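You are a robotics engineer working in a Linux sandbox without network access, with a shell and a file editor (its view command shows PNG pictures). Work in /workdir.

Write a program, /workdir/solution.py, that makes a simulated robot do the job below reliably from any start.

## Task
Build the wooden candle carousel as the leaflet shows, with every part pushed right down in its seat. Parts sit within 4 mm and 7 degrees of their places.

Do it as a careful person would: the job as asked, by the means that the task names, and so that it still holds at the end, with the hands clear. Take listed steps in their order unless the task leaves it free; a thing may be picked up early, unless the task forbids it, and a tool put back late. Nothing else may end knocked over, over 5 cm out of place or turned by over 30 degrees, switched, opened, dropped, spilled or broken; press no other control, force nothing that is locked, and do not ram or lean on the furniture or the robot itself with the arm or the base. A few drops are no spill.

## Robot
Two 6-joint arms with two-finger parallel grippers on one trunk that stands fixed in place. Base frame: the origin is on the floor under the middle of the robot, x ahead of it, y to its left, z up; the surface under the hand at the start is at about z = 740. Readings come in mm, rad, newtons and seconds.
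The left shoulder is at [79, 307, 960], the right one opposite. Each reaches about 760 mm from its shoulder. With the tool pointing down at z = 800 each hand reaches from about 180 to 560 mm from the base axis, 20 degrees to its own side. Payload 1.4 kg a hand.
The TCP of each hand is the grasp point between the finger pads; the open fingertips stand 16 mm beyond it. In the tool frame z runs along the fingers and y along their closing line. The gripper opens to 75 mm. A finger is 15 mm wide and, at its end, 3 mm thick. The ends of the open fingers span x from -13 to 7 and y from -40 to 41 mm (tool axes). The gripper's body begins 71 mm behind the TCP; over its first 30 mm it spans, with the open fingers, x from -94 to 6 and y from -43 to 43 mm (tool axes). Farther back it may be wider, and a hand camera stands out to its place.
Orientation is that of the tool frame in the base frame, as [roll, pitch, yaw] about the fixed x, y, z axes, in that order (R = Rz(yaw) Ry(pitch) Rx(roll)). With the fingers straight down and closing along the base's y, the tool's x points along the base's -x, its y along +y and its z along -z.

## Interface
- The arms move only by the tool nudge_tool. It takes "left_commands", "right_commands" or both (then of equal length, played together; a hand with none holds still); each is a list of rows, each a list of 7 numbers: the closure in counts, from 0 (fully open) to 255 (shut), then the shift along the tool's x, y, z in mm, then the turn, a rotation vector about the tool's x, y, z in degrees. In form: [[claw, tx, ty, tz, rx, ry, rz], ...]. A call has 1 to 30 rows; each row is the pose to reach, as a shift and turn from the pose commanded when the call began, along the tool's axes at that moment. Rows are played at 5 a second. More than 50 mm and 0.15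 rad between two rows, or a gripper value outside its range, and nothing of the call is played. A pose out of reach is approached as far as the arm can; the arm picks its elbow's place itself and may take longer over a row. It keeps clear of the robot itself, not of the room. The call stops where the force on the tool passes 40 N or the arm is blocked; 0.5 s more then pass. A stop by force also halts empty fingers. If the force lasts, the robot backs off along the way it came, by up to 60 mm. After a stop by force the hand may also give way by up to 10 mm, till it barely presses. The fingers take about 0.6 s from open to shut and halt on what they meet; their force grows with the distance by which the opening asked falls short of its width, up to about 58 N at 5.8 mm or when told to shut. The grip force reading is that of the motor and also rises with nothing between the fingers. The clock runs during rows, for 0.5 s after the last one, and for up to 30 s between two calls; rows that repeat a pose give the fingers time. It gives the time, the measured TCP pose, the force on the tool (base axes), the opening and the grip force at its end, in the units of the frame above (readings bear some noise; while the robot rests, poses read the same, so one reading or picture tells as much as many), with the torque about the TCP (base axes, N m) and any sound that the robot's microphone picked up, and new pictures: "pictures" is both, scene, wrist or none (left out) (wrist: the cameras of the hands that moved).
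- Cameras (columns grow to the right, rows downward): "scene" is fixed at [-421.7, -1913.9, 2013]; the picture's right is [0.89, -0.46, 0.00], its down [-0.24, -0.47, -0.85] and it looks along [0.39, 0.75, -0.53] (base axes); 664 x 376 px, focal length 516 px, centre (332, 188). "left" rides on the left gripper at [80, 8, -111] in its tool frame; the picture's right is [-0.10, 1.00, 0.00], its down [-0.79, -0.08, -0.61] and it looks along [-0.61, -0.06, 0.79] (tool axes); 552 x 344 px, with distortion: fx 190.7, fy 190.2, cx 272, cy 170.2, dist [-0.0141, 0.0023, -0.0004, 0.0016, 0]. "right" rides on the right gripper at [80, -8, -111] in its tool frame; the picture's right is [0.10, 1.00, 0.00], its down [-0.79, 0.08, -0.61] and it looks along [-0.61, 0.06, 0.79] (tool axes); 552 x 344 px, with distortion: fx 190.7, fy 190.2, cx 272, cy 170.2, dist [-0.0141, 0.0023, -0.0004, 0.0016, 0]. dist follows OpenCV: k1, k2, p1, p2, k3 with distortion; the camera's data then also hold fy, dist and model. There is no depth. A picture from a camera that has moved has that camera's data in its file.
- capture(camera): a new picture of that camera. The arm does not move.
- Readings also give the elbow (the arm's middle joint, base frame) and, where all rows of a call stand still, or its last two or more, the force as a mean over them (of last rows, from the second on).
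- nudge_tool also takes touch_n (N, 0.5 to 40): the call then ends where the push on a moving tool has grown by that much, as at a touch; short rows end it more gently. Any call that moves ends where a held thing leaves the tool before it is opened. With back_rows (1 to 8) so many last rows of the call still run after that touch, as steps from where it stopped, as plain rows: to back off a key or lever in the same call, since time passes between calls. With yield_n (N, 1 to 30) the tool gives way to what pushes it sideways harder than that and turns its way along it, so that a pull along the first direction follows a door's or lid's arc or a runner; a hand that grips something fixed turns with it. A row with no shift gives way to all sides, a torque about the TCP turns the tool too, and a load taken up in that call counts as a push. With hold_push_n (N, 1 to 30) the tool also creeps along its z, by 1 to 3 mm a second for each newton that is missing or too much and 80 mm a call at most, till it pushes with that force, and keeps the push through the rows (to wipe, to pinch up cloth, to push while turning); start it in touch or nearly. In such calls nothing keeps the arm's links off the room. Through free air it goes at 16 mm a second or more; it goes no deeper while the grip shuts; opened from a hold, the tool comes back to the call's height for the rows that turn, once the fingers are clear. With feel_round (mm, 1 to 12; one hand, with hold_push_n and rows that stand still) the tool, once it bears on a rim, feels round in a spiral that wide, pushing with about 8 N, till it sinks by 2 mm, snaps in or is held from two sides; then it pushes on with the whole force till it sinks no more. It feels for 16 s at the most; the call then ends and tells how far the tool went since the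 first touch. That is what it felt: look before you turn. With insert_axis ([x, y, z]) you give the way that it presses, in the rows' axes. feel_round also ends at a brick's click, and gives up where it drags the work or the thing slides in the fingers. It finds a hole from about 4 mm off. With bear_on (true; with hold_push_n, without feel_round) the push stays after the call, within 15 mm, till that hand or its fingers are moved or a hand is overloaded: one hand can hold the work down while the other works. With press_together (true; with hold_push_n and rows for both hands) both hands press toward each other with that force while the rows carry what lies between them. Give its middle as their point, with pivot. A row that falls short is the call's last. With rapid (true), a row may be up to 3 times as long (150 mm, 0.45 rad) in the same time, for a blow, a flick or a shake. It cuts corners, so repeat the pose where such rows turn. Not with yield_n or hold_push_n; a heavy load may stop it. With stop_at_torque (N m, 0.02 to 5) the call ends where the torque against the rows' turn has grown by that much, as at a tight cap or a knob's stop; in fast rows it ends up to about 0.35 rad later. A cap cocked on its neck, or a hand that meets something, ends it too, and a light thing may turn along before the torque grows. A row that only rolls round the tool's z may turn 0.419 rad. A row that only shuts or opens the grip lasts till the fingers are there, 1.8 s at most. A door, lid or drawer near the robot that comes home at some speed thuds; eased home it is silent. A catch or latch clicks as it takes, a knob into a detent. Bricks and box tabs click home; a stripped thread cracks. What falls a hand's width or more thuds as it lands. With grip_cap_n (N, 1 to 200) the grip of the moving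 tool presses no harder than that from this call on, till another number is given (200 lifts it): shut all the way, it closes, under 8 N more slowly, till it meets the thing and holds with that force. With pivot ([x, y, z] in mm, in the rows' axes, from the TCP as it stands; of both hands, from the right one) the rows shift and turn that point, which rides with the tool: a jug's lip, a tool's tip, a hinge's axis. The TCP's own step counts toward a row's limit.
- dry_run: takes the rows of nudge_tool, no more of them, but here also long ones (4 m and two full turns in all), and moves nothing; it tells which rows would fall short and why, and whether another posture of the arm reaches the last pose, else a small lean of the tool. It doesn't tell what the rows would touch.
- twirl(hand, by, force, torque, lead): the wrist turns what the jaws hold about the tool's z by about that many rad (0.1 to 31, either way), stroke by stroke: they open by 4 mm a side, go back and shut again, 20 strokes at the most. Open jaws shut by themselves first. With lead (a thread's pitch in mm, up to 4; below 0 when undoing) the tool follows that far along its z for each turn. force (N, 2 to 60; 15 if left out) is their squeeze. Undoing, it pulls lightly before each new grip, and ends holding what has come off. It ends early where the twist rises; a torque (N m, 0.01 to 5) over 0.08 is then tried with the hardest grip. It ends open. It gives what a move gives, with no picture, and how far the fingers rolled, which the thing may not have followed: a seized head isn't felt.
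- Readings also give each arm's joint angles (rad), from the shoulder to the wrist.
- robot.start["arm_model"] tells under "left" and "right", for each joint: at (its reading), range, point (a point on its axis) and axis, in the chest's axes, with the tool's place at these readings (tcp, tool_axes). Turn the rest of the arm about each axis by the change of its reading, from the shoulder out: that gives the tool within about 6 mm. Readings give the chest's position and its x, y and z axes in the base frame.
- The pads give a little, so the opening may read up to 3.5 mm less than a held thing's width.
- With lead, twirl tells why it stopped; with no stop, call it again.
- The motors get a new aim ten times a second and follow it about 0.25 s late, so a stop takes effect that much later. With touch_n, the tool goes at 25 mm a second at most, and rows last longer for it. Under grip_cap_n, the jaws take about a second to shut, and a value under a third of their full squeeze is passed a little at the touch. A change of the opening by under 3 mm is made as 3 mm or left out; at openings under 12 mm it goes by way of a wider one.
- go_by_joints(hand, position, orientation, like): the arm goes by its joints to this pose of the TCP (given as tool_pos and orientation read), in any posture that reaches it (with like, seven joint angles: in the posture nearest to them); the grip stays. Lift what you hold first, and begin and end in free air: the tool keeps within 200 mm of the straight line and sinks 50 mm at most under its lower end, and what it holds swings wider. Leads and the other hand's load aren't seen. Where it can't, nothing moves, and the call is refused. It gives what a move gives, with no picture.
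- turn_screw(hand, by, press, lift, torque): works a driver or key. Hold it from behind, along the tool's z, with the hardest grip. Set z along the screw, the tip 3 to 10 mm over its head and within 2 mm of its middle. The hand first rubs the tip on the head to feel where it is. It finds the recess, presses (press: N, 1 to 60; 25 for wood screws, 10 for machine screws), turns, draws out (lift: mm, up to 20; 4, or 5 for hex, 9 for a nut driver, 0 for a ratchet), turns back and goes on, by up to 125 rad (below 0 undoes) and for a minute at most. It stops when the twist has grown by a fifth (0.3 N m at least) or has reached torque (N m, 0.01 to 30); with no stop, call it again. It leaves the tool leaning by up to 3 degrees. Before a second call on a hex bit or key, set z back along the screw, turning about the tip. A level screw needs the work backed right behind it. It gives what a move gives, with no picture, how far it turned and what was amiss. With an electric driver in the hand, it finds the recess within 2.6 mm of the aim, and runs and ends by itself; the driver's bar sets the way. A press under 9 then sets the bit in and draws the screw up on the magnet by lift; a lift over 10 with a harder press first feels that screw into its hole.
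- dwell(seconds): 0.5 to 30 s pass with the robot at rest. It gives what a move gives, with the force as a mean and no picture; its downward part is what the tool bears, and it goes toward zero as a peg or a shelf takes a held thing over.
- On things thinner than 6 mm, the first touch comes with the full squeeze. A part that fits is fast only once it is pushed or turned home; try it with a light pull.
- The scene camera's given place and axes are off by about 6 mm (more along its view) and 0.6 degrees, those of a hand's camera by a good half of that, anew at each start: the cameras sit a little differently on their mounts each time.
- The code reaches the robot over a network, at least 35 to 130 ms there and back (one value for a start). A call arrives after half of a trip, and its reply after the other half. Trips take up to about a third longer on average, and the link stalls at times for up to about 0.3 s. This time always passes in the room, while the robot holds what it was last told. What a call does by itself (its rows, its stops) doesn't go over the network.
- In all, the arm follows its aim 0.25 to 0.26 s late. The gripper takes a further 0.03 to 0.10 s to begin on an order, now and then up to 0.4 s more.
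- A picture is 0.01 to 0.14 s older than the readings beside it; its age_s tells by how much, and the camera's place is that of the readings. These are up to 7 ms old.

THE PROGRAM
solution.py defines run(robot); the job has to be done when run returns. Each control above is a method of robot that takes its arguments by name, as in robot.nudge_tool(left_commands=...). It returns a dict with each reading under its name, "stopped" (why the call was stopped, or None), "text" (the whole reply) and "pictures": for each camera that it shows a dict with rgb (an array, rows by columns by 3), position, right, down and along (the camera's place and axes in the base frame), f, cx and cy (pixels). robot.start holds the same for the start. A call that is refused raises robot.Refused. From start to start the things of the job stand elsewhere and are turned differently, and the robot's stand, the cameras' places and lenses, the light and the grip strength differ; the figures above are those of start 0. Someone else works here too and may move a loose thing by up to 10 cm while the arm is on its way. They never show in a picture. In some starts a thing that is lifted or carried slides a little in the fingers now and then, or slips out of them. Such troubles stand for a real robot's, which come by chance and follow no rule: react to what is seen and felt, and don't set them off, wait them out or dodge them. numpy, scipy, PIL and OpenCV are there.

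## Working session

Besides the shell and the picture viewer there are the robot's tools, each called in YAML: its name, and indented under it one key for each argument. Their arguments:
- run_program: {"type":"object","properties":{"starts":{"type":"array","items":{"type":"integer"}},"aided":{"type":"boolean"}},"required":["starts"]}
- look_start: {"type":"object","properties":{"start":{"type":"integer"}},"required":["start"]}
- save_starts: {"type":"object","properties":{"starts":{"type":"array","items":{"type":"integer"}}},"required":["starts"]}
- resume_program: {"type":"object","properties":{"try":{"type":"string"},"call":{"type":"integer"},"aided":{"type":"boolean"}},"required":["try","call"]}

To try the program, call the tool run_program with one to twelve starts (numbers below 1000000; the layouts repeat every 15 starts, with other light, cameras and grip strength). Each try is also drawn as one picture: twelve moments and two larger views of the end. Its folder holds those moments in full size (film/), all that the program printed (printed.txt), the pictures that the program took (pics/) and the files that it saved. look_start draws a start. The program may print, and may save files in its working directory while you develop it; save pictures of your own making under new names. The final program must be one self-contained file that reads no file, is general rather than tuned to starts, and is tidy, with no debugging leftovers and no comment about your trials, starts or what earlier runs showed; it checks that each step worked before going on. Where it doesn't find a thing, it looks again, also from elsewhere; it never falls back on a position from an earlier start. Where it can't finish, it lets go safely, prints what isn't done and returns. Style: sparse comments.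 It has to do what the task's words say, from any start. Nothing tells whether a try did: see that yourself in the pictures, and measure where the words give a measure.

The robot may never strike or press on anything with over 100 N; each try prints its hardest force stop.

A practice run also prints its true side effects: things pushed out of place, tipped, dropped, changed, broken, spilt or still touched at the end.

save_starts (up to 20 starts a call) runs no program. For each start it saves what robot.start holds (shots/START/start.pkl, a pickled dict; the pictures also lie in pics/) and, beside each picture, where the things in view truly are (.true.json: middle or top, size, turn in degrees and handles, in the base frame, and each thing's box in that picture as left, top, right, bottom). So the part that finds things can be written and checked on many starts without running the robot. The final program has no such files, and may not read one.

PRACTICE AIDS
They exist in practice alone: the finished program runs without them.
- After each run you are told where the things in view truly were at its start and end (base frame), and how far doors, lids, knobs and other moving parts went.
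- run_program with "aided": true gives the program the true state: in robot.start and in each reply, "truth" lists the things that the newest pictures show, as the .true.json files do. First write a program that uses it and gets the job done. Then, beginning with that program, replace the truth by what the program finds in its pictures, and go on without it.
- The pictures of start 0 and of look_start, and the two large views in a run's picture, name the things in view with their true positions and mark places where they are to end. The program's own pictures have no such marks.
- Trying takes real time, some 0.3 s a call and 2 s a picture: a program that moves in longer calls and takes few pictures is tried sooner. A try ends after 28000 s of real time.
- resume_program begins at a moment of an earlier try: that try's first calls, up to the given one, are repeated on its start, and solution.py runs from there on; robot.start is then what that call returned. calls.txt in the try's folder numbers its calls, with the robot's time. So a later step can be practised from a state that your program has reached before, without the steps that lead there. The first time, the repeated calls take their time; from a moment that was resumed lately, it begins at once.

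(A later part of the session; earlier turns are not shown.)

```bash
cd /workdir && ls -la src dev && wc -l src/*.py
```

```text
dev:
total 264
drwxr-xr-x 3 agent agent  4096 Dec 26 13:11 .
drwxr-xr-x 9 agent agent  4096 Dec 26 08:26 ..
drwxr-xr-x 2 agent agent  4096 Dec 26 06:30 __pycache__
-rw-r--r-- 1 agent agent   215 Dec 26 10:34 allk.sh
-rw-r--r-- 1 agent agent   520 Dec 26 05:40 an1.py
-rw-r--r-- 1 agent agent  1637 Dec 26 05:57 an2.py
-rw-r--r-- 1 agent agent  2751 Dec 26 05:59 an3.py
-rw-r--r-- 1 agent agent  4459 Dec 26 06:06 an4.py
-rw-r--r-- 1 agent agent  4459 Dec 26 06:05 an5.py
-rw-r--r-- 1 agent agent  5039 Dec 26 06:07 an6.py
-rw-r--r-- 1 agent agent   864 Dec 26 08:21 an7.py
-rw-r--r-- 1 agent agent  1042 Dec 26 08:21 an8.py
-rw-r--r-- 1 agent agent   712 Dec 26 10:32 build.py
-rw-r--r-- 1 agent agent  1117 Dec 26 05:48 cam.py
-rw-r--r-- 1 agent agent  1734 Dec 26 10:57 ck.py
-rw-r--r-- 1 agent agent   894 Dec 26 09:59 cl.py
-rw-r--r-- 1 agent agent  3042 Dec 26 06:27 closeups.py
-rw-r--r-- 1 agent agent  6009 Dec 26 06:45 dims.py
-rw-r--r-- 1 agent agent   431 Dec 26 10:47 ed.py
-rw-r--r-- 1 agent agent  1913 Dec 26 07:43 fake.py
-rw-r--r-- 1 agent agent   327 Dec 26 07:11 fake2.py
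-rw-r--r-- 1 agent agent  1044 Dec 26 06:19 hand1.py
-rw-r--r-- 1 agent agent  1799 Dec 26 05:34 kin.py
-rw-r--r-- 1 agent agent  2773 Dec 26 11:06 kinsim.py
-rw-r--r-- 1 agent agent   278 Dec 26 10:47 ks.sh
-rw-r--r-- 1 agent agent   945 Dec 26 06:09 ld.py
-rw-r--r-- 1 agent agent  1572 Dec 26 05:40 lib0.py
-rw-r--r-- 1 agent agent  2620 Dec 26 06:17 lib1.py
-rw-r--r-- 1 agent agent 19367 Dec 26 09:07 lib2.py
-rw-r--r-- 1 agent agent  1470 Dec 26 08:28 maps.py
-rw-r--r-- 1 agent agent     2 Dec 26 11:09 maxtrouble
-rw-r--r-- 1 agent agent  2034 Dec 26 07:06 mk7.py
-rw-r--r-- 1 agent agent   584 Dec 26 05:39 mont.py
-rw-r--r-- 1 agent agent   922 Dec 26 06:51 plot.py
-rw-r--r-- 1 agent agent   555 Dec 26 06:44 r0.py
-rw-r--r-- 1 agent agent  1966 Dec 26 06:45 r1.py
-rw-r--r-- 1 agent agent  1330 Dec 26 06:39 rect.py
-rw-r--r-- 1 agent agent  6420 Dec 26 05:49 sfm.py
-rw-r--r-- 1 agent agent   737 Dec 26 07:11 sh.py
-rw-r--r-- 1 agent agent   759 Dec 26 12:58 ss.py
-rw-r--r-- 1 agent agent  1017 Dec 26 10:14 sv.py
-rw-r--r-- 1 agent agent   600 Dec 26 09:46 t_board.py
-rw-r--r-- 1 agent agent   772 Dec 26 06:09 t_cal.py
-rw-r--r-- 1 agent agent  1803 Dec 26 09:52 t_find.py
-rw-r--r-- 1 agent agent   676 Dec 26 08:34 t_holds.py
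-rw-r--r-- 1 agent agent  1114 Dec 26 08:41 t_plan.py
-rw-r--r-- 1 agent agent  1083 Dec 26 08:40 t_plan2.py
-rw-r--r-- 1 agent agent   897 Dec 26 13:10 t_turn.py
-rw-r--r-- 1 agent agent  1189 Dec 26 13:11 t_turn2.py
-rw-r--r-- 1 agent agent   867 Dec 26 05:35 top.py
-rw-r--r-- 1 agent agent   790 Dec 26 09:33 topv.py
-rw-r--r-- 1 agent agent  5658 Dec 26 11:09 trace.py
-rw-r--r-- 1 agent agent   550 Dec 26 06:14 truths.py
-rw-r--r-- 1 agent agent  1198 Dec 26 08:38 vis.py
-rw-r--r-- 1 agent agent  1471 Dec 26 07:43 x_trees.py
-rw-r--r-- 1 agent agent   596 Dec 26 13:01 zz.py

src:
total 184
drwxr-xr-x 2 agent agent  4096 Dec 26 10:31 .
drwxr-xr-x 9 agent agent  4096 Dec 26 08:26 ..
-rw-r--r-- 1 agent agent  2512 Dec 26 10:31 00_head.py
-rw-r--r-- 1 agent agent  8986 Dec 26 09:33 05_shape.py
-rw-r--r-- 1 agent agent  6613 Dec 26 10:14 10_arm.py
-rw-r--r-- 1 agent agent  6984 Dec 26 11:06 12_motion.py
-rw-r--r-- 1 agent agent  5591 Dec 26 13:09 15_parts.py
-rw-r--r-- 1 agent agent  7217 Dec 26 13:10 20_view.py
-rw-r--r-- 1 agent agent  5315 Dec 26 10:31 30_calib.py
-rw-r--r-- 1 agent agent  7555 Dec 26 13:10 35_fit.py
-rw-r--r-- 1 agent agent  6532 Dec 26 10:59 40_world.py
-rw-r--r-- 1 agent agent  7415 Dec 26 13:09 45_room.py
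-rw-r--r-- 1 agent agent  8005 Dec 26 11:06 50_grasps.py
-rw-r--r-- 1 agent agent  5096 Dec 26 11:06 55_plan.py
-rw-r--r-- 1 agent agent  1427 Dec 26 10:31 60_survey.py
-rw-r--r-- 1 agent agent 13279 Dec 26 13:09 62_find.py
-rw-r--r-- 1 agent agent  5926 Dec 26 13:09 64_move.py
-rw-r--r-- 1 agent agent 11384 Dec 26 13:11 66_look.py
-rw-r--r-- 1 agent agent 13015 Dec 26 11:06 70_handle.py
-rw-r--r-- 1 agent agent 11687 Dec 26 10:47 75_seat.py
-rw-r--r-- 1 agent agent  9159 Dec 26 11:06 80_job.py
    96 src/00_head.py
   181 src/05_shape.py
   125 src/10_arm.py
   152 src/12_motion.py
    95 src/15_parts.py
   142 src/20_view.py
    99 src/30_calib.py
   133 src/35_fit.py
   153 src/40_world.py
   156 src/45_room.py
   156 src/50_grasps.py
   101 src/55_plan.py
    30 src/60_survey.py
   232 src/62_find.py
   113 src/64_move.py
   199 src/66_look.py
   222 src/70_handle.py
   222 src/75_seat.py
   203 src/80_job.py
  2810 total
```

```bash
cd /workdir && cat src/0*.py src/1*.py
```

```text
"""Builds the candle carousel: spindle, turntable, trees, pillars, candles, crossbar, hub, vanes."""
import collections
import contextlib
import copy
import functools
import itertools

import cv2
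import numpy as np
from scipy import ndimage
from scipy.linalg import block_diag
from scipy.spatial import ConvexHull, cKDTree
from scipy.spatial.transform import Rotation

UP = np.array([0.0, 0.0, 1.0])
EX, EY = np.eye(3)[:2]
ORIGIN = np.zeros(3)
DEG = np.pi / 180
TABLE = 740.0
SIDES = ("left", "right")
RANDOM = np.random.default_rng(0)


# ---------------------------------------------------------------- geometry

def unit(v):
    v = np.asarray(v, float)
    return v / np.maximum(np.linalg.norm(v, axis=-1, keepdims=True), 1e-12)


def norm(v):
    return np.sqrt((np.asarray(v, float) ** 2).sum(-1))


def skew(v):
    m = np.zeros(v.shape[:-1] + (3, 3))
    m[..., 2, 1], m[..., 0, 2], m[..., 1, 0] = v[..., 0], v[..., 1], v[..., 2]
    return m - m.swapaxes(-1, -2)


def rotation(v):
    v = np.asarray(v, float)
    a = np.maximum(norm(v), 1e-12)[..., None, None]
    k = skew(v) / a
    return np.eye(3) + np.sin(a) * k + (1 - np.cos(a)) * (k @ k)


def rotvec(R):
    return Rotation.from_matrix(R.reshape(-1, 3, 3)).as_rotvec().reshape(R.shape[:-1])


def pose(p=(0, 0, 0), R=np.eye(3)):
    p = np.asarray(p, float)
    T = np.zeros(np.broadcast_shapes(p.shape[:-1], R.shape[:-2]) + (4, 4))
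    T[..., :3, :3], T[..., :3, 3], T[..., 3, 3] = R, p, 1
    return T


def turn(axis, angle):
    return pose(R=rotation(np.multiply.outer(angle, axis)))


def inv(T):
    Rt = T[..., :3, :3].swapaxes(-1, -2)
    return pose(-(Rt @ T[..., :3, 3:])[..., 0], Rt)


def apply(T, P):
    P = np.asarray(P, float)
    if P.ndim == 1:
        return T[..., :3, :3] @ P + T[..., :3, 3]
    return P @ T[..., :3, :3].swapaxes(-1, -2) + T[..., None, :3, 3]


def moved(T, twist):
    """T shifted and turned about its own origin, along the outer axes."""
    return pose(T[..., :3, 3] + twist[..., :3], rotation(twist[..., 3:]) @ T[..., :3, :3])


def offset(T, origin):
    return np.concatenate([T[..., :3, 3] - origin[..., :3, 3],
                           rotvec(T[..., :3, :3] @ origin[..., :3, :3].swapaxes(-1, -2))], -1)


def shifted(T, d):
    return pose(d) @ T


def wrap(a):
    return (a + np.pi) % (2 * np.pi) - np.pi


def aimed(heading, tilt):
    """Tool orientation with level jaws, the fingers leaning by tilt toward heading."""
    return turn(UP, heading) @ turn(EY, np.pi - np.asarray(tilt))



# ---------------------------------------------------------------- shapes

WOOD, RED, GREEN, WHITE, BLACK = range(5)
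FAR = 30.0


def ring(radius, spacing):
    a = np.linspace(0, 2 * np.pi, max(int(2 * np.pi * radius / spacing), 8), endpoint=False)
    return np.c_[np.cos(a), np.sin(a), 0 * a]


def between(a, b, spacing):
    n = int(norm(np.subtract(b, a)) / spacing) + 1
    return np.add(a, np.outer((np.arange(n) + 0.5) / n, np.subtract(b, a)))


def table_of(*columns):
    n = max(len(c) for c in columns if np.ndim(c) == 2)
    return np.hstack([np.broadcast_to(c, (n, np.shape(c)[-1] if np.ndim(c) else 1)) for c in columns])


class Round:
    """A convex turned solid, given by its (radius, height) pairs from below.

    Rows of edges: place, direction, the two faces' normals, colour, is it a hole's rim.
    Rows of flanks: place on the axis, radius, normal (outward, upward), colour.
    """

    def __init__(self, profile, colour=WOOD, at=(0, 0)):
        outline = np.array([(0, profile[0][1]), *profile, (0, profile[-1][1])], float)
        normals = unit(np.diff(outline, axis=0)[:, ::-1] * [1, -1])
        at, widest = np.array([*at, 0.0]), outline[:, 0].max()
        spacing, around = 1.5 + widest / 30, ring(1, 2 * np.arccos(widest / (widest + 0.2)))
        self.planes, self.edges, self.flanks, self.surface = [], [], [], []
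        for k, (a, b) in enumerate(itertools.pairwise(outline)):
            n, before = normals[k], normals[k - 1]
            sides = (around if abs(n[0]) > 1e-6 else around[:1]) * n[0] + UP * n[1]
            self.planes.append(table_of(sides, -(sides @ at + n @ a)[:, None]))
            self.surface += [at + ring(r, 3) * r + UP * z for r, z in between(a, b, 3)]
            if k:
                out = ring(a[0], spacing)
                self.edges.append(table_of(at + out * a[0] + UP * a[1], np.cross(UP, out),
                                           out * before[0] + UP * before[1], out * n[0] + UP * n[1], colour, 0))
            if abs(n[0]) > 1e-6:
                r, z = between(a, b, spacing).T
                self.flanks.append(table_of(at + np.outer(z, UP), r[:, None], n, colour))
        self.corners = np.concatenate([at + around * r + UP * z for r, z in profile])


class Block:
    """The convex hull of some corners."""

    def __init__(self, corners, colour=WOOD):
        self.corners = np.array(corners, float)
        hull = ConvexHull(self.corners)
        self.planes, self.edges, self.flanks, self.surface = [np.unique(hull.equations.round(4), axis=0)], [], [], []
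        for f, (corner, normal) in enumerate(zip(self.corners[hull.simplices], hull.equations[:, :3])):
            for k, g in enumerate(hull.neighbors[f]):
                a, b, other = corner[k - 1], corner[k - 2], hull.equations[g, :3]
                if g > f and normal @ other < 0.999:
                    self.edges.append(table_of(between(a, b, 1.5 + norm(b - a) / 80), unit(b - a), normal, other, colour, 0))
                    self.surface.append(between(a, b, 3))
            self.surface += [between(corner[0] + t * (corner[1] - corner[0]), corner[0] + t * (corner[2] - corner[0]), 4)
                             for t in between([0], [1], 4 / norm(corner - corner[0]).max())[:, 0]]


def box(x, y, z, colour=WOOD):
    return Block(list(itertools.product(x, y, z)), colour)


def round_hole(centre, radius, colour=WOOD):
    out = ring(radius, 1.2)
    return table_of(centre + out * radius, np.cross(UP, out), UP, -out, colour, 1)


def square_hole(seat, width, colour=WOOD):
    sides = [(seat @ turn(UP, k * np.pi / 2))[:3, :3].T for k in range(4)]
    return np.concatenate([table_of(seat[:3, 3] + between(x - y, x + y, 2.4 / width) * width / 2, y, UP, -x, colour, 1)
                           for x, y, _ in sides])


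def thinned(P, spacing):
    cells = np.floor(P / spacing).astype(np.int64) @ [1, 1 << 20, 1 << 40]
    return P[np.unique(cells, return_index=True)[1]]


class Shape:
    """A union of convex solids, with the rims of its holes."""

    def __init__(self, solids, holes=()):
        self.solids = [np.concatenate(s.planes).astype(np.float32) for s in solids]
        self.hulls = [s.corners for s in solids]
        self.corners = np.concatenate(self.hulls)
        self.middle = (self.corners.min(0) + self.corners.max(0)) / 2
        self.radius = norm(self.corners - self.middle).max()
        self.flanks = np.concatenate([np.zeros((0, 7))] + [f for s in solids for f in s.flanks])
        edges = np.concatenate([e for s in solids for e in s.edges] + list(holes))
        self.edges = edges[self.distance(edges[:, :3]) > -0.4]
        surface = np.concatenate([p for s in solids for p in s.surface] + [self.corners])
        self.surface = thinned(surface[self.distance(surface) > -0.4], 2.5)

    def distance(self, P):
        """How far P lies outside, at the least."""
        flat = np.ascontiguousarray(P.reshape(-1, 3).T, np.float32)
        return np.min([(s[:, :3] @ flat + s[:, 3:]).max(0) for s in self.solids], 0).reshape(P.shape[:-1])

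    def field(self):
        cell = max(1.0, self.radius / 50)
        low = self.corners.min(0) - FAR
        axes = [np.arange(a, b + cell, cell) for a, b in zip(low, self.corners.max(0) + FAR)]
        slices = [self.distance(np.stack(np.meshgrid(x, *axes[1:], indexing="ij"), -1)[0]) for x in axes[0]]
        return low.astype(np.float32), cell, np.minimum(slices, FAR).astype(np.float16)

    def gap(self, P):
        """The same from a table, and no farther than FAR."""
        low, cell, values = self.field
        k = ((P - low) * np.float32(1 / cell) + np.float32(0.5)).astype(np.int32)
        return values.ravel()[np.ravel_multi_index(np.moveaxis(k, -1, 0), values.shape, mode="clip")]

    def hides(self, eye, P, margin=-0.4):
        """Whether the shape, grown by margin, lies between the eye and P."""
        hidden = np.zeros(len(P), bool)
        d = P - eye
        t = np.clip(d @ (self.middle - eye) / (d * d).sum(1), 0, 1)
        near = np.nonzero(norm(eye + d * t[:, None] - self.middle) < self.radius + margin + 1)[0]
        d = np.ascontiguousarray(d[near].T, np.float32)
        for s in self.solids if len(near) else ():
            slope = s[:, :3] @ d
            cross = (margin - s[:, 3] - s[:, :3] @ eye).astype(np.float32)[:, None] / np.where(slope == 0, 1e-9, slope)
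            hidden[near] |= np.where(slope < 0, cross, 0).max(0, initial=0) < np.where(slope >= 0, cross, 1).min(0, initial=1)
        return hidden

    def outline(self, eye):
        """Edges as seen from eye: place, direction, outward, colour, kind (0 outline, 1 hole's rim, 2 crease)."""
        e = self.edges
        first, second = (((eye - e[:, :3]) * e[:, k:k + 3]).sum(1) > 0 for k in (6, 9))
        rim = e[:, 13] > 0
        crease = first & second & ~rim & ((e[:, 6:9] * e[:, 9:12]).sum(1) < 0.6)
        keep = np.where(rim, first, (first != second) | crease)
        rows = [np.c_[e[:, :6], np.where(rim[:, None], e[:, 9:12], e[:, 6:9] + e[:, 9:12]), e[:, 12], rim + 2 * crease][keep]]
        f = self.flanks
        to_eye = eye - f[:, :3]
        cosine = (f[:, 3] - f[:, 5] / f[:, 4] * to_eye[:, 2]) / np.maximum(norm(to_eye[:, :2]), 1e-6)
        f, to_eye, cosine = (a[abs(cosine) < 0.98] for a in (f, to_eye, cosine))
        for side in (-1, 1):
            a = np.arctan2(to_eye[:, 1], to_eye[:, 0]) + side * np.arccos(cosine)
            out = np.c_[np.cos(a), np.sin(a), 0 * a]
            rows.append(np.c_[f[:, :3] + out * f[:, 3:4], UP * f[:, 4:5] - out * f[:, 5:6],
                              out * f[:, 4:5] + UP * f[:, 5:6], f[:, 6], 0 * a])
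        return np.concatenate(rows)


def wedge(*sections):
    """A piece of the finger: sections of (z, least x, thickness), its pad in the plane y = 0."""
    return Block([(x, y, z) for z, back, thick in sections for x in (back, 6.5) for y in (0, thick)], BLACK)


FINGER = Shape([wedge((16, -5, 2.5), (2, -13, 3.5), (-18, -32, 7.5)),
                wedge((-18, -32, 7.5), (-44, -58, 19), (-55, -74, 25), (-71, -74, 25)),
                wedge((-55, -74, 25), (-60, -95, 25), (-71, -95, 25))])
PALM = Shape([box((-95, 6.5), (-43, 43), (-92, -62), BLACK), box((-97, -60), (-25, 25), (-111, -90), BLACK),
              Round([(30, -205), (30, -90)], BLACK, (-45, 0))])
CAMERA = Shape([Block([(x, y, z) for x, z in ((82, -105), (101, -124), (86, -137), (67, -120)) for y in (-22, 22)], BLACK),
                box((-20, 70), (-12, 12), (-129, -119), BLACK)])


def hand_bodies(T, opening):
    """Shapes and places of the two fingers, the palm and the camera."""
    half = pose([0, opening / 2, 0])
    return [(FINGER, T @ half), (FINGER, T @ np.diag([1, -1, 1, 1]) @ half), (PALM, T), (CAMERA, T)]


def hides(bodies, eye, P, margin):
    hidden = np.zeros(len(P), bool)
    for shape, T in bodies:
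        back = inv(T)
        hidden |= shape.hides(apply(back, eye), apply(back, P), margin)
    return hidden

# ---------------------------------------------------------------- arm

JOINTS = [0, 1, 3, 4, 5, 6]
# Errors of an arm: joint zeros, sag per N m, play by last motion, play by load, the arm's mounting,
# link lengths, the camera's mounting, its lens, and what is left over in the present posture.
ZERO, SAG, PLAY, LOAD, STAND, LINK, MOUNT, LENS, REST = (
    slice(a, b) for a, b in itertools.pairwise((0, 6, 12, 18, 24, 30, 33, 39, 42, 48)))
ERRORS = 48
ERROR_MEAN = np.zeros(ERRORS)
ERROR_MEAN[SAG] = 0, 7e-4, 4e-4, 5e-3, 6e-3, 5e-3
ERROR_MEAN[PLAY] = 2.7e-3, 6e-4, 1e-4, 1e-4, 1.2e-3, 8e-4
ERROR_MEAN[LOAD] = 0, 5e-4, 0, 1e-3, 1e-3, 1e-3
ERROR_SPREAD = np.r_[0.015, 0.012, 0.012, 0.04, 0.04, 0.04, 1e-6, 2e-4, 5e-4, 2e-3, 3e-3, 2e-3, [4e-4] * 6,
                     1e-6, 1e-3, 1e-6, [1e-3] * 3, 4, 4, 4, 0.012, 0.012, 1e-6, [2e-3] * 3,
                     [2.5] * 3, [0.004] * 3, 0.006, 0.6, 0.6, [0.3] * 3, [1.2e-3] * 3]


class Chain:
    """Kinematics of one arm, with the errors between its motors and its hand."""

    def __init__(self, start, side):
        model, chest = start["arm_model"][side], np.array(start["chest position"])
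        self.side, self.sign = side, 1 if side == "left" else -1
        self.at = np.array(model["at"])[JOINTS]
        self.low, self.high = np.array(model["range"])[JOINTS].T
        self.points = np.array(model["point"])[JOINTS] + chest
        self.axes = unit(np.array(model["axis"])[JOINTS])
        self.tool = pose(np.array(model["tcp"]) + chest,
                         Rotation.from_matrix(np.array(model["tool_axes"]).T).as_matrix())
        roll = self.tool[:3, 2]
        wrist = self.points[5] + roll * ((self.points[4] - self.points[5]) @ roll)
        self.wrist = apply(inv(self.tool), wrist)
        self.reach0 = norm((self.points[1] - self.points[0])[:2])
        self.links = norm(np.diff([*self.points[1:4], wrist], axis=0))
        self.plain0 = self.plain_angles(self.tool)[0]
        self.sense = np.sign(np.diag(self.plain_angles(self.fk(self.at + 0.01 * np.eye(6)))[0] - self.plain0))
        along = unit([-0.6095, -0.0600 * self.sign, 0.7906])
        right = unit(np.cross([-0.7868, -0.0770 * self.sign, -0.6123], along))
        self.mount0 = pose([80, 8.2 * self.sign, -111], np.array([right, np.cross(along, right), along]).T)
        self.error, self.cast = ERROR_MEAN.copy(), np.ones(3)

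    def frames(self, q):
        q = np.asarray(q, float)
        R = rotation((q - self.at)[..., None] * self.axes)
        steps = pose(self.points - (R @ self.points[..., None])[..., 0], R)
        for j in range(1, 6):
            steps[..., j, :, :] = steps[..., j - 1, :, :] @ steps[..., j, :, :]
        points = (steps[..., :3, :3] @ self.points[..., None])[..., 0] + steps[..., :3, 3]
        axes = (steps[..., :3, :3] @ self.axes[..., None])[..., 0]
        return points, axes, steps[..., 5, :, :] @ self.tool

    def fk(self, q):
        return self.frames(q)[2]

    def jacobian(self, q, point=None):
        points, axes, T = self.frames(q)
        return np.c_[np.cross(axes, (T[:3, 3] if point is None else point) - points), axes].T

    def plain_angles(self, T):
        w = apply(T, self.wrist) - [*self.points[0, :2], self.points[1, 2]]
        azimuth = np.arctan2(w[..., 1], w[..., 0])
        R = rotation(np.multiply.outer(-azimuth, UP)) @ T[..., :3, :3]
        pitch = np.arctan2(R[..., 0, 2], -R[..., 2, 2])
        a, b, c = self.links
        r = np.hypot(w[..., 0], w[..., 1]) - self.reach0 - c * np.sin(pitch)
< truncated lines 344-356 >
... = np.minimum(q - self.low, self.high - q).min(-1)
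        return q, np.minimum(room, np.where(bend < 1, 0.5 * (angles[..., 2] - 0.2), 0.9 - bend))

    def weight_torque(self, q):
        P, axes, T = self.frames(q)
        masses = [(P[..., 1, :] + P[..., 2, :]) / 2, (P[..., 2, :] + P[..., 3, :]) / 2,
                  (P[..., 3, :] + P[..., 4, :]) / 2, P[..., 5, :], apply(T, [-35.0, 0, -100])]
        torque = 0
        for k, (centre, kg) in enumerate(zip(masses, (1.3, 1.0, 0.45, 0.4, 0.8))):
            moment = (np.cross(centre[..., None, :] - P, -UP) * axes).sum(-1)
            torque = torque + 9.81e-3 * kg * moment * (np.arange(6) <= k + 1)
        return torque

    def hand(self, q, play=0, error=None, load=0):
        """Where the tool truly is at these motor angles."""
        e = self.error if error is None else error
        torque = self.weight_torque(q) + load
        P, _, T = self.frames(q + e[..., ZERO] + e[..., SAG] * torque + e[..., PLAY] * play
                              + e[..., LOAD] * np.tanh(torque / 0.1))
        T = shifted(T, (np.diff(P[..., 1:5, :], axis=-2) * e[..., LINK, None]).sum(-2))
        stand = pose(self.points[0])
        return moved(moved(stand, e[..., STAND]) @ inv(stand) @ T, e[..., REST])

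    def mount(self, error=None):
        return moved(self.mount0, (self.error if error is None else error)[..., MOUNT])

    def solve(self, T, rounds=1):
        """Motor angles that truly bring the tool to T, and their room."""
        q, room = self.ik(T)
        for _ in range(rounds):
            q, room = self.ik(T @ inv(self.hand(q)) @ self.fk(q))
        return q, room

    def error_jacobian(self, q, play, camera):
        e = self.error + np.r_[np.zeros((1, ERRORS)), 1e-5 * np.eye(ERRORS)]
        T = self.hand(q, play, e) @ (self.mount(e) if camera else np.eye(4))
        return offset(T[1:], T[0]).T / 1e-5

    def motor_angles(self, reading):
        """Joint readings, refined by the finer reading of the tool's place."""
        q = np.array(reading[self.side + "_joint angles"])[JOINTS]
        T = pose(reading[self.side + "_tool_pos"],
                 Rotation.from_euler("xyz", reading[self.side + "_orientation"]).as_matrix())
        w = np.r_[[1 / 0.08] * 3, [1 / 4e-4] * 3]
        J = self.jacobian(q) * w[:, None]
        return q + np.linalg.solve(J.T @ J + np.eye(6) / 4e-4 ** 2, J.T @ (w * offset(T, self.fk(q))))


# The joints are springs with friction: N mm per rad, and how far they trail their aim.
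STIFFNESS = np.array([80, 80, 80, 10, 10, 10]) * 1e3
DRAG = np.array([4.2, 14.5, 8, 10, 6.5, 6.5]) * 1e-3
STEP_SPREAD = np.array([1.5, 3.5, 3.5, 3.3, 2.3, 3]) * 1e-3
OPEN = 75.0


class Stopped(Exception):
    pass


class Arm(Chain):
    """Moves one arm by its joints."""

    def __init__(self, robot, side):
        super().__init__(robot.start, side)
        self.robot, self.other, self.claw = robot, None, 0
        self.q = self.aim = self.motor_angles(robot.start)
        self.play, self.bias, self.load = np.zeros(6), np.zeros(6), np.zeros(6)
        self.read(robot.start)

    @property
    def place(self):
        return self.hand(self.q, self.play, load=self.load)

    def read(self, reply):
        q = self.motor_angles(reply)
        if abs(q - self.q).max() > 8e-4:
            lag = q - self.aim - self.bias
            self.q, self.play = q, np.tanh(lag / 0.002)
            self.load = (lag - np.clip(lag, -1.5 * DRAG, 1.5 * DRAG)) * STIFFNESS / 1000
        self.opening, self.reply = reply[self.side + "_grip_width"], reply

    def send(self, aims, claws=None, **options):
        claws = np.broadcast_to(self.claw if claws is None else claws, len(aims))
        steps = [self.path(pair, 44) for pair in itertools.pairwise([self.aim, *aims])]
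        aims, claws = np.concatenate(steps), np.repeat(claws, [len(s) for s in steps])
        for k in range(0, len(aims), 30):
            T = inv(self.fk(self.aim)) @ self.fk(aims[k:k + 30])
            rows = np.c_[claws[k:k + 30], T[:, :3, 3], rotvec(T[:, :3, :3]) / DEG]
            try:
                reply = self.robot.nudge_tool(**{self.side + "_commands": rows.tolist()}, **options)
            except self.robot.Refused as refusal:
                raise Stopped(str(refusal)) from refusal
            self.aim, self.claw = aims[k:k + 30][-1], claws[k:k + 30][-1]
            self.read(reply)
            self.other.read(reply)
            if reply["stopped"]:
                self.aim = self.q
                raise Stopped(reply["stopped"])

    def lead(self, Q):
        """Aims that make the joints follow Q in spite of their friction."""
        at, sense, aims = self.q, np.zeros(6), []
        for q in Q:
            go = abs(q - at) > 1.5e-3
            at, sense = np.where(go, q, at), np.where(go, np.sign(q - at), sense)
            aims.append(q + sense * DRAG - self.bias)
        return np.array(aims), sense

    def follow(self, Q, push=None, claws=None, **options):
        """Goes along motor angles, a row each. push is the force (N) on a point that each row adds."""
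        aims, sense = self.lead(Q)
        if push is not None:
            extra = np.array([self.jacobian(q, p)[:3].T @ f / STIFFNESS for q, p, f in zip(Q, *push)])
            aims = aims + extra * next((s for s in (1, 0.8, 0.6, 0.4, 0.2) if self.allows(aims + s * extra)), 0)
        self.send(aims, claws, **options)
        return sense

    def allows(self, Q):
        T = self.fk(Q)
        return self.ik(T)[1].min() > 0.003 and CHEST.distance(apply(T, BODY_TIPS)).min() > 2

    def path(self, corners, step):
        """Rows through these motor angles."""
        rows = []
        for a, b in itertools.pairwise(corners):
            T = self.fk(np.linspace(a, b, 21))
            d = offset(T[1:], T[:-1])
            count = int(20 * max(norm(d[:, :3]).max() / step, norm(d[:, 3:]).max() / min(0.13, step / 300))) + 1
            rows += list(np.linspace(a, b, count + 1)[1:])
        return rows

    def line(self, T, step):
        """Motor angles along the straight way to T."""
        start = self.place
        d = offset(T, start)
        count = int(max(norm(d[:3]) / step, norm(d[3:]) / min(0.1, step / 100))) + 1
        Q, slack = self.solve(moved(start, np.linspace(0, 1, count + 1)[1:, None] * d), 2)
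        if slack.min() < -0.01:
            raise Stopped("out of reach")
        return list(Q)

    def move(self, Q, **options):
        """Goes through free air, and learns from where it ends how the joints lie off their aims."""
        start = self.q
        sense = self.follow([*Q, Q[-1]], **options)
        if abs(self.q - Q[-1]).max() > 0.1:
            raise Stopped("the arm fell short")
        sure = (abs(Q[-1] - start) > 0.02) & (sense == np.sign(Q[-1] - start))
        self.bias = self.bias + 0.25 * sure * np.clip(self.q - Q[-1], -0.01, 0.01)

    def step(self, change):
        """Moves some joints a little, while friction holds the others."""
        self.send([self.q + change + np.sign(change) * DRAG - self.bias] * 2)

    def home_in(self, point, target, height, tolerance):
        """Brings a point of the tool to where the shoulder alone would lower it, by about height, onto target."""
        for _ in range(9):
            p = apply(self.place, point)
            J = self.jacobian(self.q, p)[:3]
            level = (J - np.outer(J[:, 1], J[2] / J[2, 1]))[:2].T
            levers = norm(level) + 1e-6
            pairs = [list(pair) for pair in itertools.combinations((0, 2, 3, 4), 2)]
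            joints = [1] + min(pairs, key=lambda k: (STEP_SPREAD[k] * levers[k] + 40 / levers[k]).sum()
                               / (abs(np.linalg.det(unit(level[k]))) + 1e-6))
            change = np.zeros(6)
            change[joints] = np.linalg.solve(J[:, joints], target - p)
            miss, sink = change * levers, -change[1] * J[2, 1]
            change[abs(miss) < tolerance] = 0
            if abs(sink - height) > 1.2 + 0.3 * height:
                change[1] = (height - sink) / J[2, 1]
            if not change.any():
                break
            self.step(change)
        return norm(miss)

    def lower(self, point, height, rows):
        """Brings a point of the tool to this height by the shoulder alone, so that friction holds the other joints."""
        p = apply(self.place, point)
        change = (height - p[2]) / self.jacobian(self.q, p)[2, 1]
        self.send(self.q - self.bias + np.outer(np.r_[np.arange(rows) + 1, rows] / rows * change + np.sign(change) * DRAG[1], np.eye(6)[1]))

    def relax(self):
        self.send([self.q - self.bias] * 2)

    def sync(self):
        """Makes the robot's aim the pose that the arm is in."""
        q, T = self.q, self.fk(self.q)
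        with contextlib.suppress(self.robot.Refused):
            self.read(self.robot.go_by_joints(hand=self.side, position=T[:3, 3].tolist(),
                                              orientation=Rotation.from_matrix(T[:3, :3]).as_euler("xyz").tolist()))
            self.aim = q

    def grip(self, opening, force=None, rows=1):
        claw = 255 * (1 - np.clip(opening, 0, OPEN) / OPEN)
        self.send([self.aim] * rows, claw, **({} if force is None else {"grip_cap_n": force}))

    def view(self):
        picture = self.robot.capture(camera=self.side)["pictures"][self.side]
        return View(picture, self, self.q, self.play, self.opening)

# ---------------------------------------------------------------- the kit

def slab(x, y, height, corner):
    cuts = (0, corner), (0.3 * corner, 0.3 * corner), (corner, 0)
    return Block([(sx * (x - a), sy * (y - b), z) for sx in (-1, 1) for sy in (-1, 1) for a, b in cuts for z in (0, height)])


def spokes(count, radius, z):
    return [turn(UP, 2 * np.pi * k / count) @ pose([radius, 0, z]) for k in range(count)]


def beads(z):
    """The turned ring between two necks of a pillar."""
    return [Round([(9, z - 6), (7, z - 3)]), Round([(7, z - 3), (9, z), (7, z + 3)]), Round([(7, z + 3), (8.7, z + 8)])]


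class Part(Shape):
    """A shape of the kit. It looks the same in so many turns about z (0 for a round one)."""

    def __init__(self, name, turns, solids, holes=()):
        super().__init__(solids, holes)
        self.name, self.turns = name, turns


CUPS = [pose([x, y, 30.5]) for x in (-49.5, 49.5) for y in (-58, 58)]
PILLAR_HOLES, TREE_HOLES, VANE_HOLES = spokes(2, 78, 20), spokes(3, 34, 8.5), spokes(6, 21, 14.7)
BOARD_HOLES = [pose([48 * k - 120, -13, 24]) for k in range(6)]
BLADE = pose([0, 0, 7.35]) @ turn(EX, 30 * DEG)

BASE = Part("base", 2, [Round([(98, 0), (98, 20)]), Round([(8.9, 20), (8.9, 35.5)])]
            + [Round([(10, 20), (10, 30.5)], at=c[:2, 3]) for c in CUPS],
            [round_hole([0, 0, 35.5], 4.2)] + [round_hole(h[:3, 3], 6) for h in PILLAR_HOLES]
            + [round_hole(c[:3, 3], 7.4) for c in CUPS])
SPINDLE = Part("spindle", 0, [Round([(3.9, 0), (3.9, 186), (2.7, 189)]), Round([(8.9, 34.7), (8.9, 38.8)])])
TURNTABLE = Part("turntable", 3, [Round([(50, 8.3), (50, 8.5)], WHITE), Round([(50, 0), (50, 8.3)]), Round([(11.9, 8.5), (11.9, 27)])],
                 [round_hole([0, 0, 27], 4.2)] + [round_hole(h[:3, 3], 3.4, WHITE) for h in TREE_HOLES])
TREE = Part("tree", 0, [Round([(3.15, 0), (3.15, 8)]), Round([(7.7, 8), (7.7, 13)]), Round([(13, 13), (8, 28.5)], GREEN),
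                        Round([(10.6, 28.5), (5.4, 43.7)], GREEN), Round([(7.7, 43.7), (1, 62)], GREEN)])
PILLAR = Part("pillar", 0, [Round([(5.6, 0), (5.6, 14)]), Round([(9, 14), (9, 24)]), *beads(30), Round([(8.7, 38), (8.7, 110)]),
                            *beads(116), Round([(8.9, 124), (8.9, 134.4)]), Round([(4.9, 134.4), (4.9, 149), (3.6, 151)])])
CANDLE = Part("candle", 0, [Round([(6.85, 0), (6.85, 62), (2.5, 69)], RED)])
CROSSBAR = Part("crossbar", 2, [slab(92, 12, 14, 8)],
                [round_hole([x, 0, 14], r) for x, r in ((-78, 5.3), (0, 4.75), (78, 5.3))])
HUB = Part("hub", 6, [Round([(29, 0), (29, 14.7)], RED), Round([(9, 14.7), (9, 23.7), (4.9, 28)]),
                      Round([(4.9, 28), (6.9, 33.4), (3.7, 39)])], [square_hole(h, 8, RED) for h in VANE_HOLES])
VANE = Part("vane", 1, [box((-3.75, 3.75), (-3.75, 3.75), (-14, 0)), box((-3.75, 45.7), (-4.73, 4.73), (0, 12.7)),
                        Block(apply(BLADE, [(x, s * w, z) for x, w in ((30, 8.1), (84.2, 20.2), (90.2, 13.2))
                                            for s in (-1, 1) for z in (-1.5, 1.5)]))])
BOARD = Part("board", 1, [slab(146, 31, 24, 3)], [square_hole(h, 8.5) for h in BOARD_HOLES])
RACK = Part("rack", 1, [slab(126, 52, 24, 3)], [round_hole([x, -30, 24], 3.5) for x in (-52, 0, 52)])
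STORED = {SPINDLE: (RACK, [pose([0, y, 4]) for y in (-30, 30)]),
          PILLAR: (RACK, [pose([x, y, 10]) for x in (-52, 52) for y in (-30, 30)]),
          CANDLE: (RACK, [pose([x, y, 4]) for x in (-104, 104) for y in (-30, 30)]),
          VANE: (BOARD, [turn(UP, a) @ h @ pose(UP * 1.7) @ turn(UP, b * DEG)
                         for h in BOARD_HOLES for a in (0, np.pi) for b in (-90, 90)])}
KIT = {BASE: 1, RACK: 1, BOARD: 1, SPINDLE: 1, PILLAR: 2, CANDLE: 4, TURNTABLE: 1, HUB: 1, TREE: 3, CROSSBAR: 1, VANE: 6}


def resting(part, up, above=0.0):
    """The part on the table, with this one of its directions upward."""
    up = unit(up)
    T = pose(R=rotation(unit(np.cross(up, UP) + 1e-9 * EX) * np.arccos(up[2]))) @ pose(-part.middle)
    return shifted(T, UP * (TABLE + above - apply(T, part.corners)[:, 2].min()))


ON_BLADE, ON_SIDE = np.array([-0.213, -0.489, 0.846]), np.array([0.139, -0.988, 0.069])
LYING = {TREE: (1, 0, -0.14), CANDLE: EX, PILLAR: EX, SPINDLE: (1, 0, 0.035)}


class Step:
    """A step of the leaflet: the seats of a part in its holder, how far it travels into them, and the last push (N)."""

    def __init__(self, part, holder, seats, depth, push, guides):
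        self.part, self.holder, self.seats, self.depth, self.push, self.guides = part, holder, seats, depth, push, guides
        count = {CROSSBAR: 2, VANE: 1}.get(part, 36)
        self.turns, self.lift = turn(UP, 2 * np.pi * np.arange(count) / count), depth + 16


def sunk(holes, depth):
    return [hole @ pose(-UP * depth) for hole in holes]


STEPS = [Step(SPINDLE, BASE, [pose(UP * 4.3)], 31.2, 7, [BASE]),
         Step(TURNTABLE, BASE, [pose(UP * 43.2)], 150, 4, [SPINDLE]),
         Step(TREE, TURNTABLE, sunk(TREE_HOLES, 8), 8, 6, [TURNTABLE, SPINDLE, TREE]),
         Step(PILLAR, BASE, sunk(PILLAR_HOLES, 14), 14, 8, [BASE]),
         Step(CANDLE, BASE, sunk(CUPS, 10.5), 10.5, 8, [BASE]),
         Step(CROSSBAR, BASE, [pose(UP * 140.4)], 53, 7, [SPINDLE, PILLAR]),
         Step(HUB, BASE, [pose(UP * 172)], 21.3, 5, [SPINDLE, CROSSBAR]),
         Step(VANE, HUB, VANE_HOLES, 14, 5, [HUB, VANE])]
STEP_OF = {step.part: step for step in STEPS}
PEGS = {SPINDLE: (0.15, 1.8, 3), TREE: (0.17, 1.4, 2), PILLAR: (0.15, 2, 3), CANDLE: (0.15, 2, 2.5)}  # lean, lead (mm), push (N)
WHEELS = TURNTABLE, HUB
TIPS = {VANE: np.array([0, 0, -14.0])}
```

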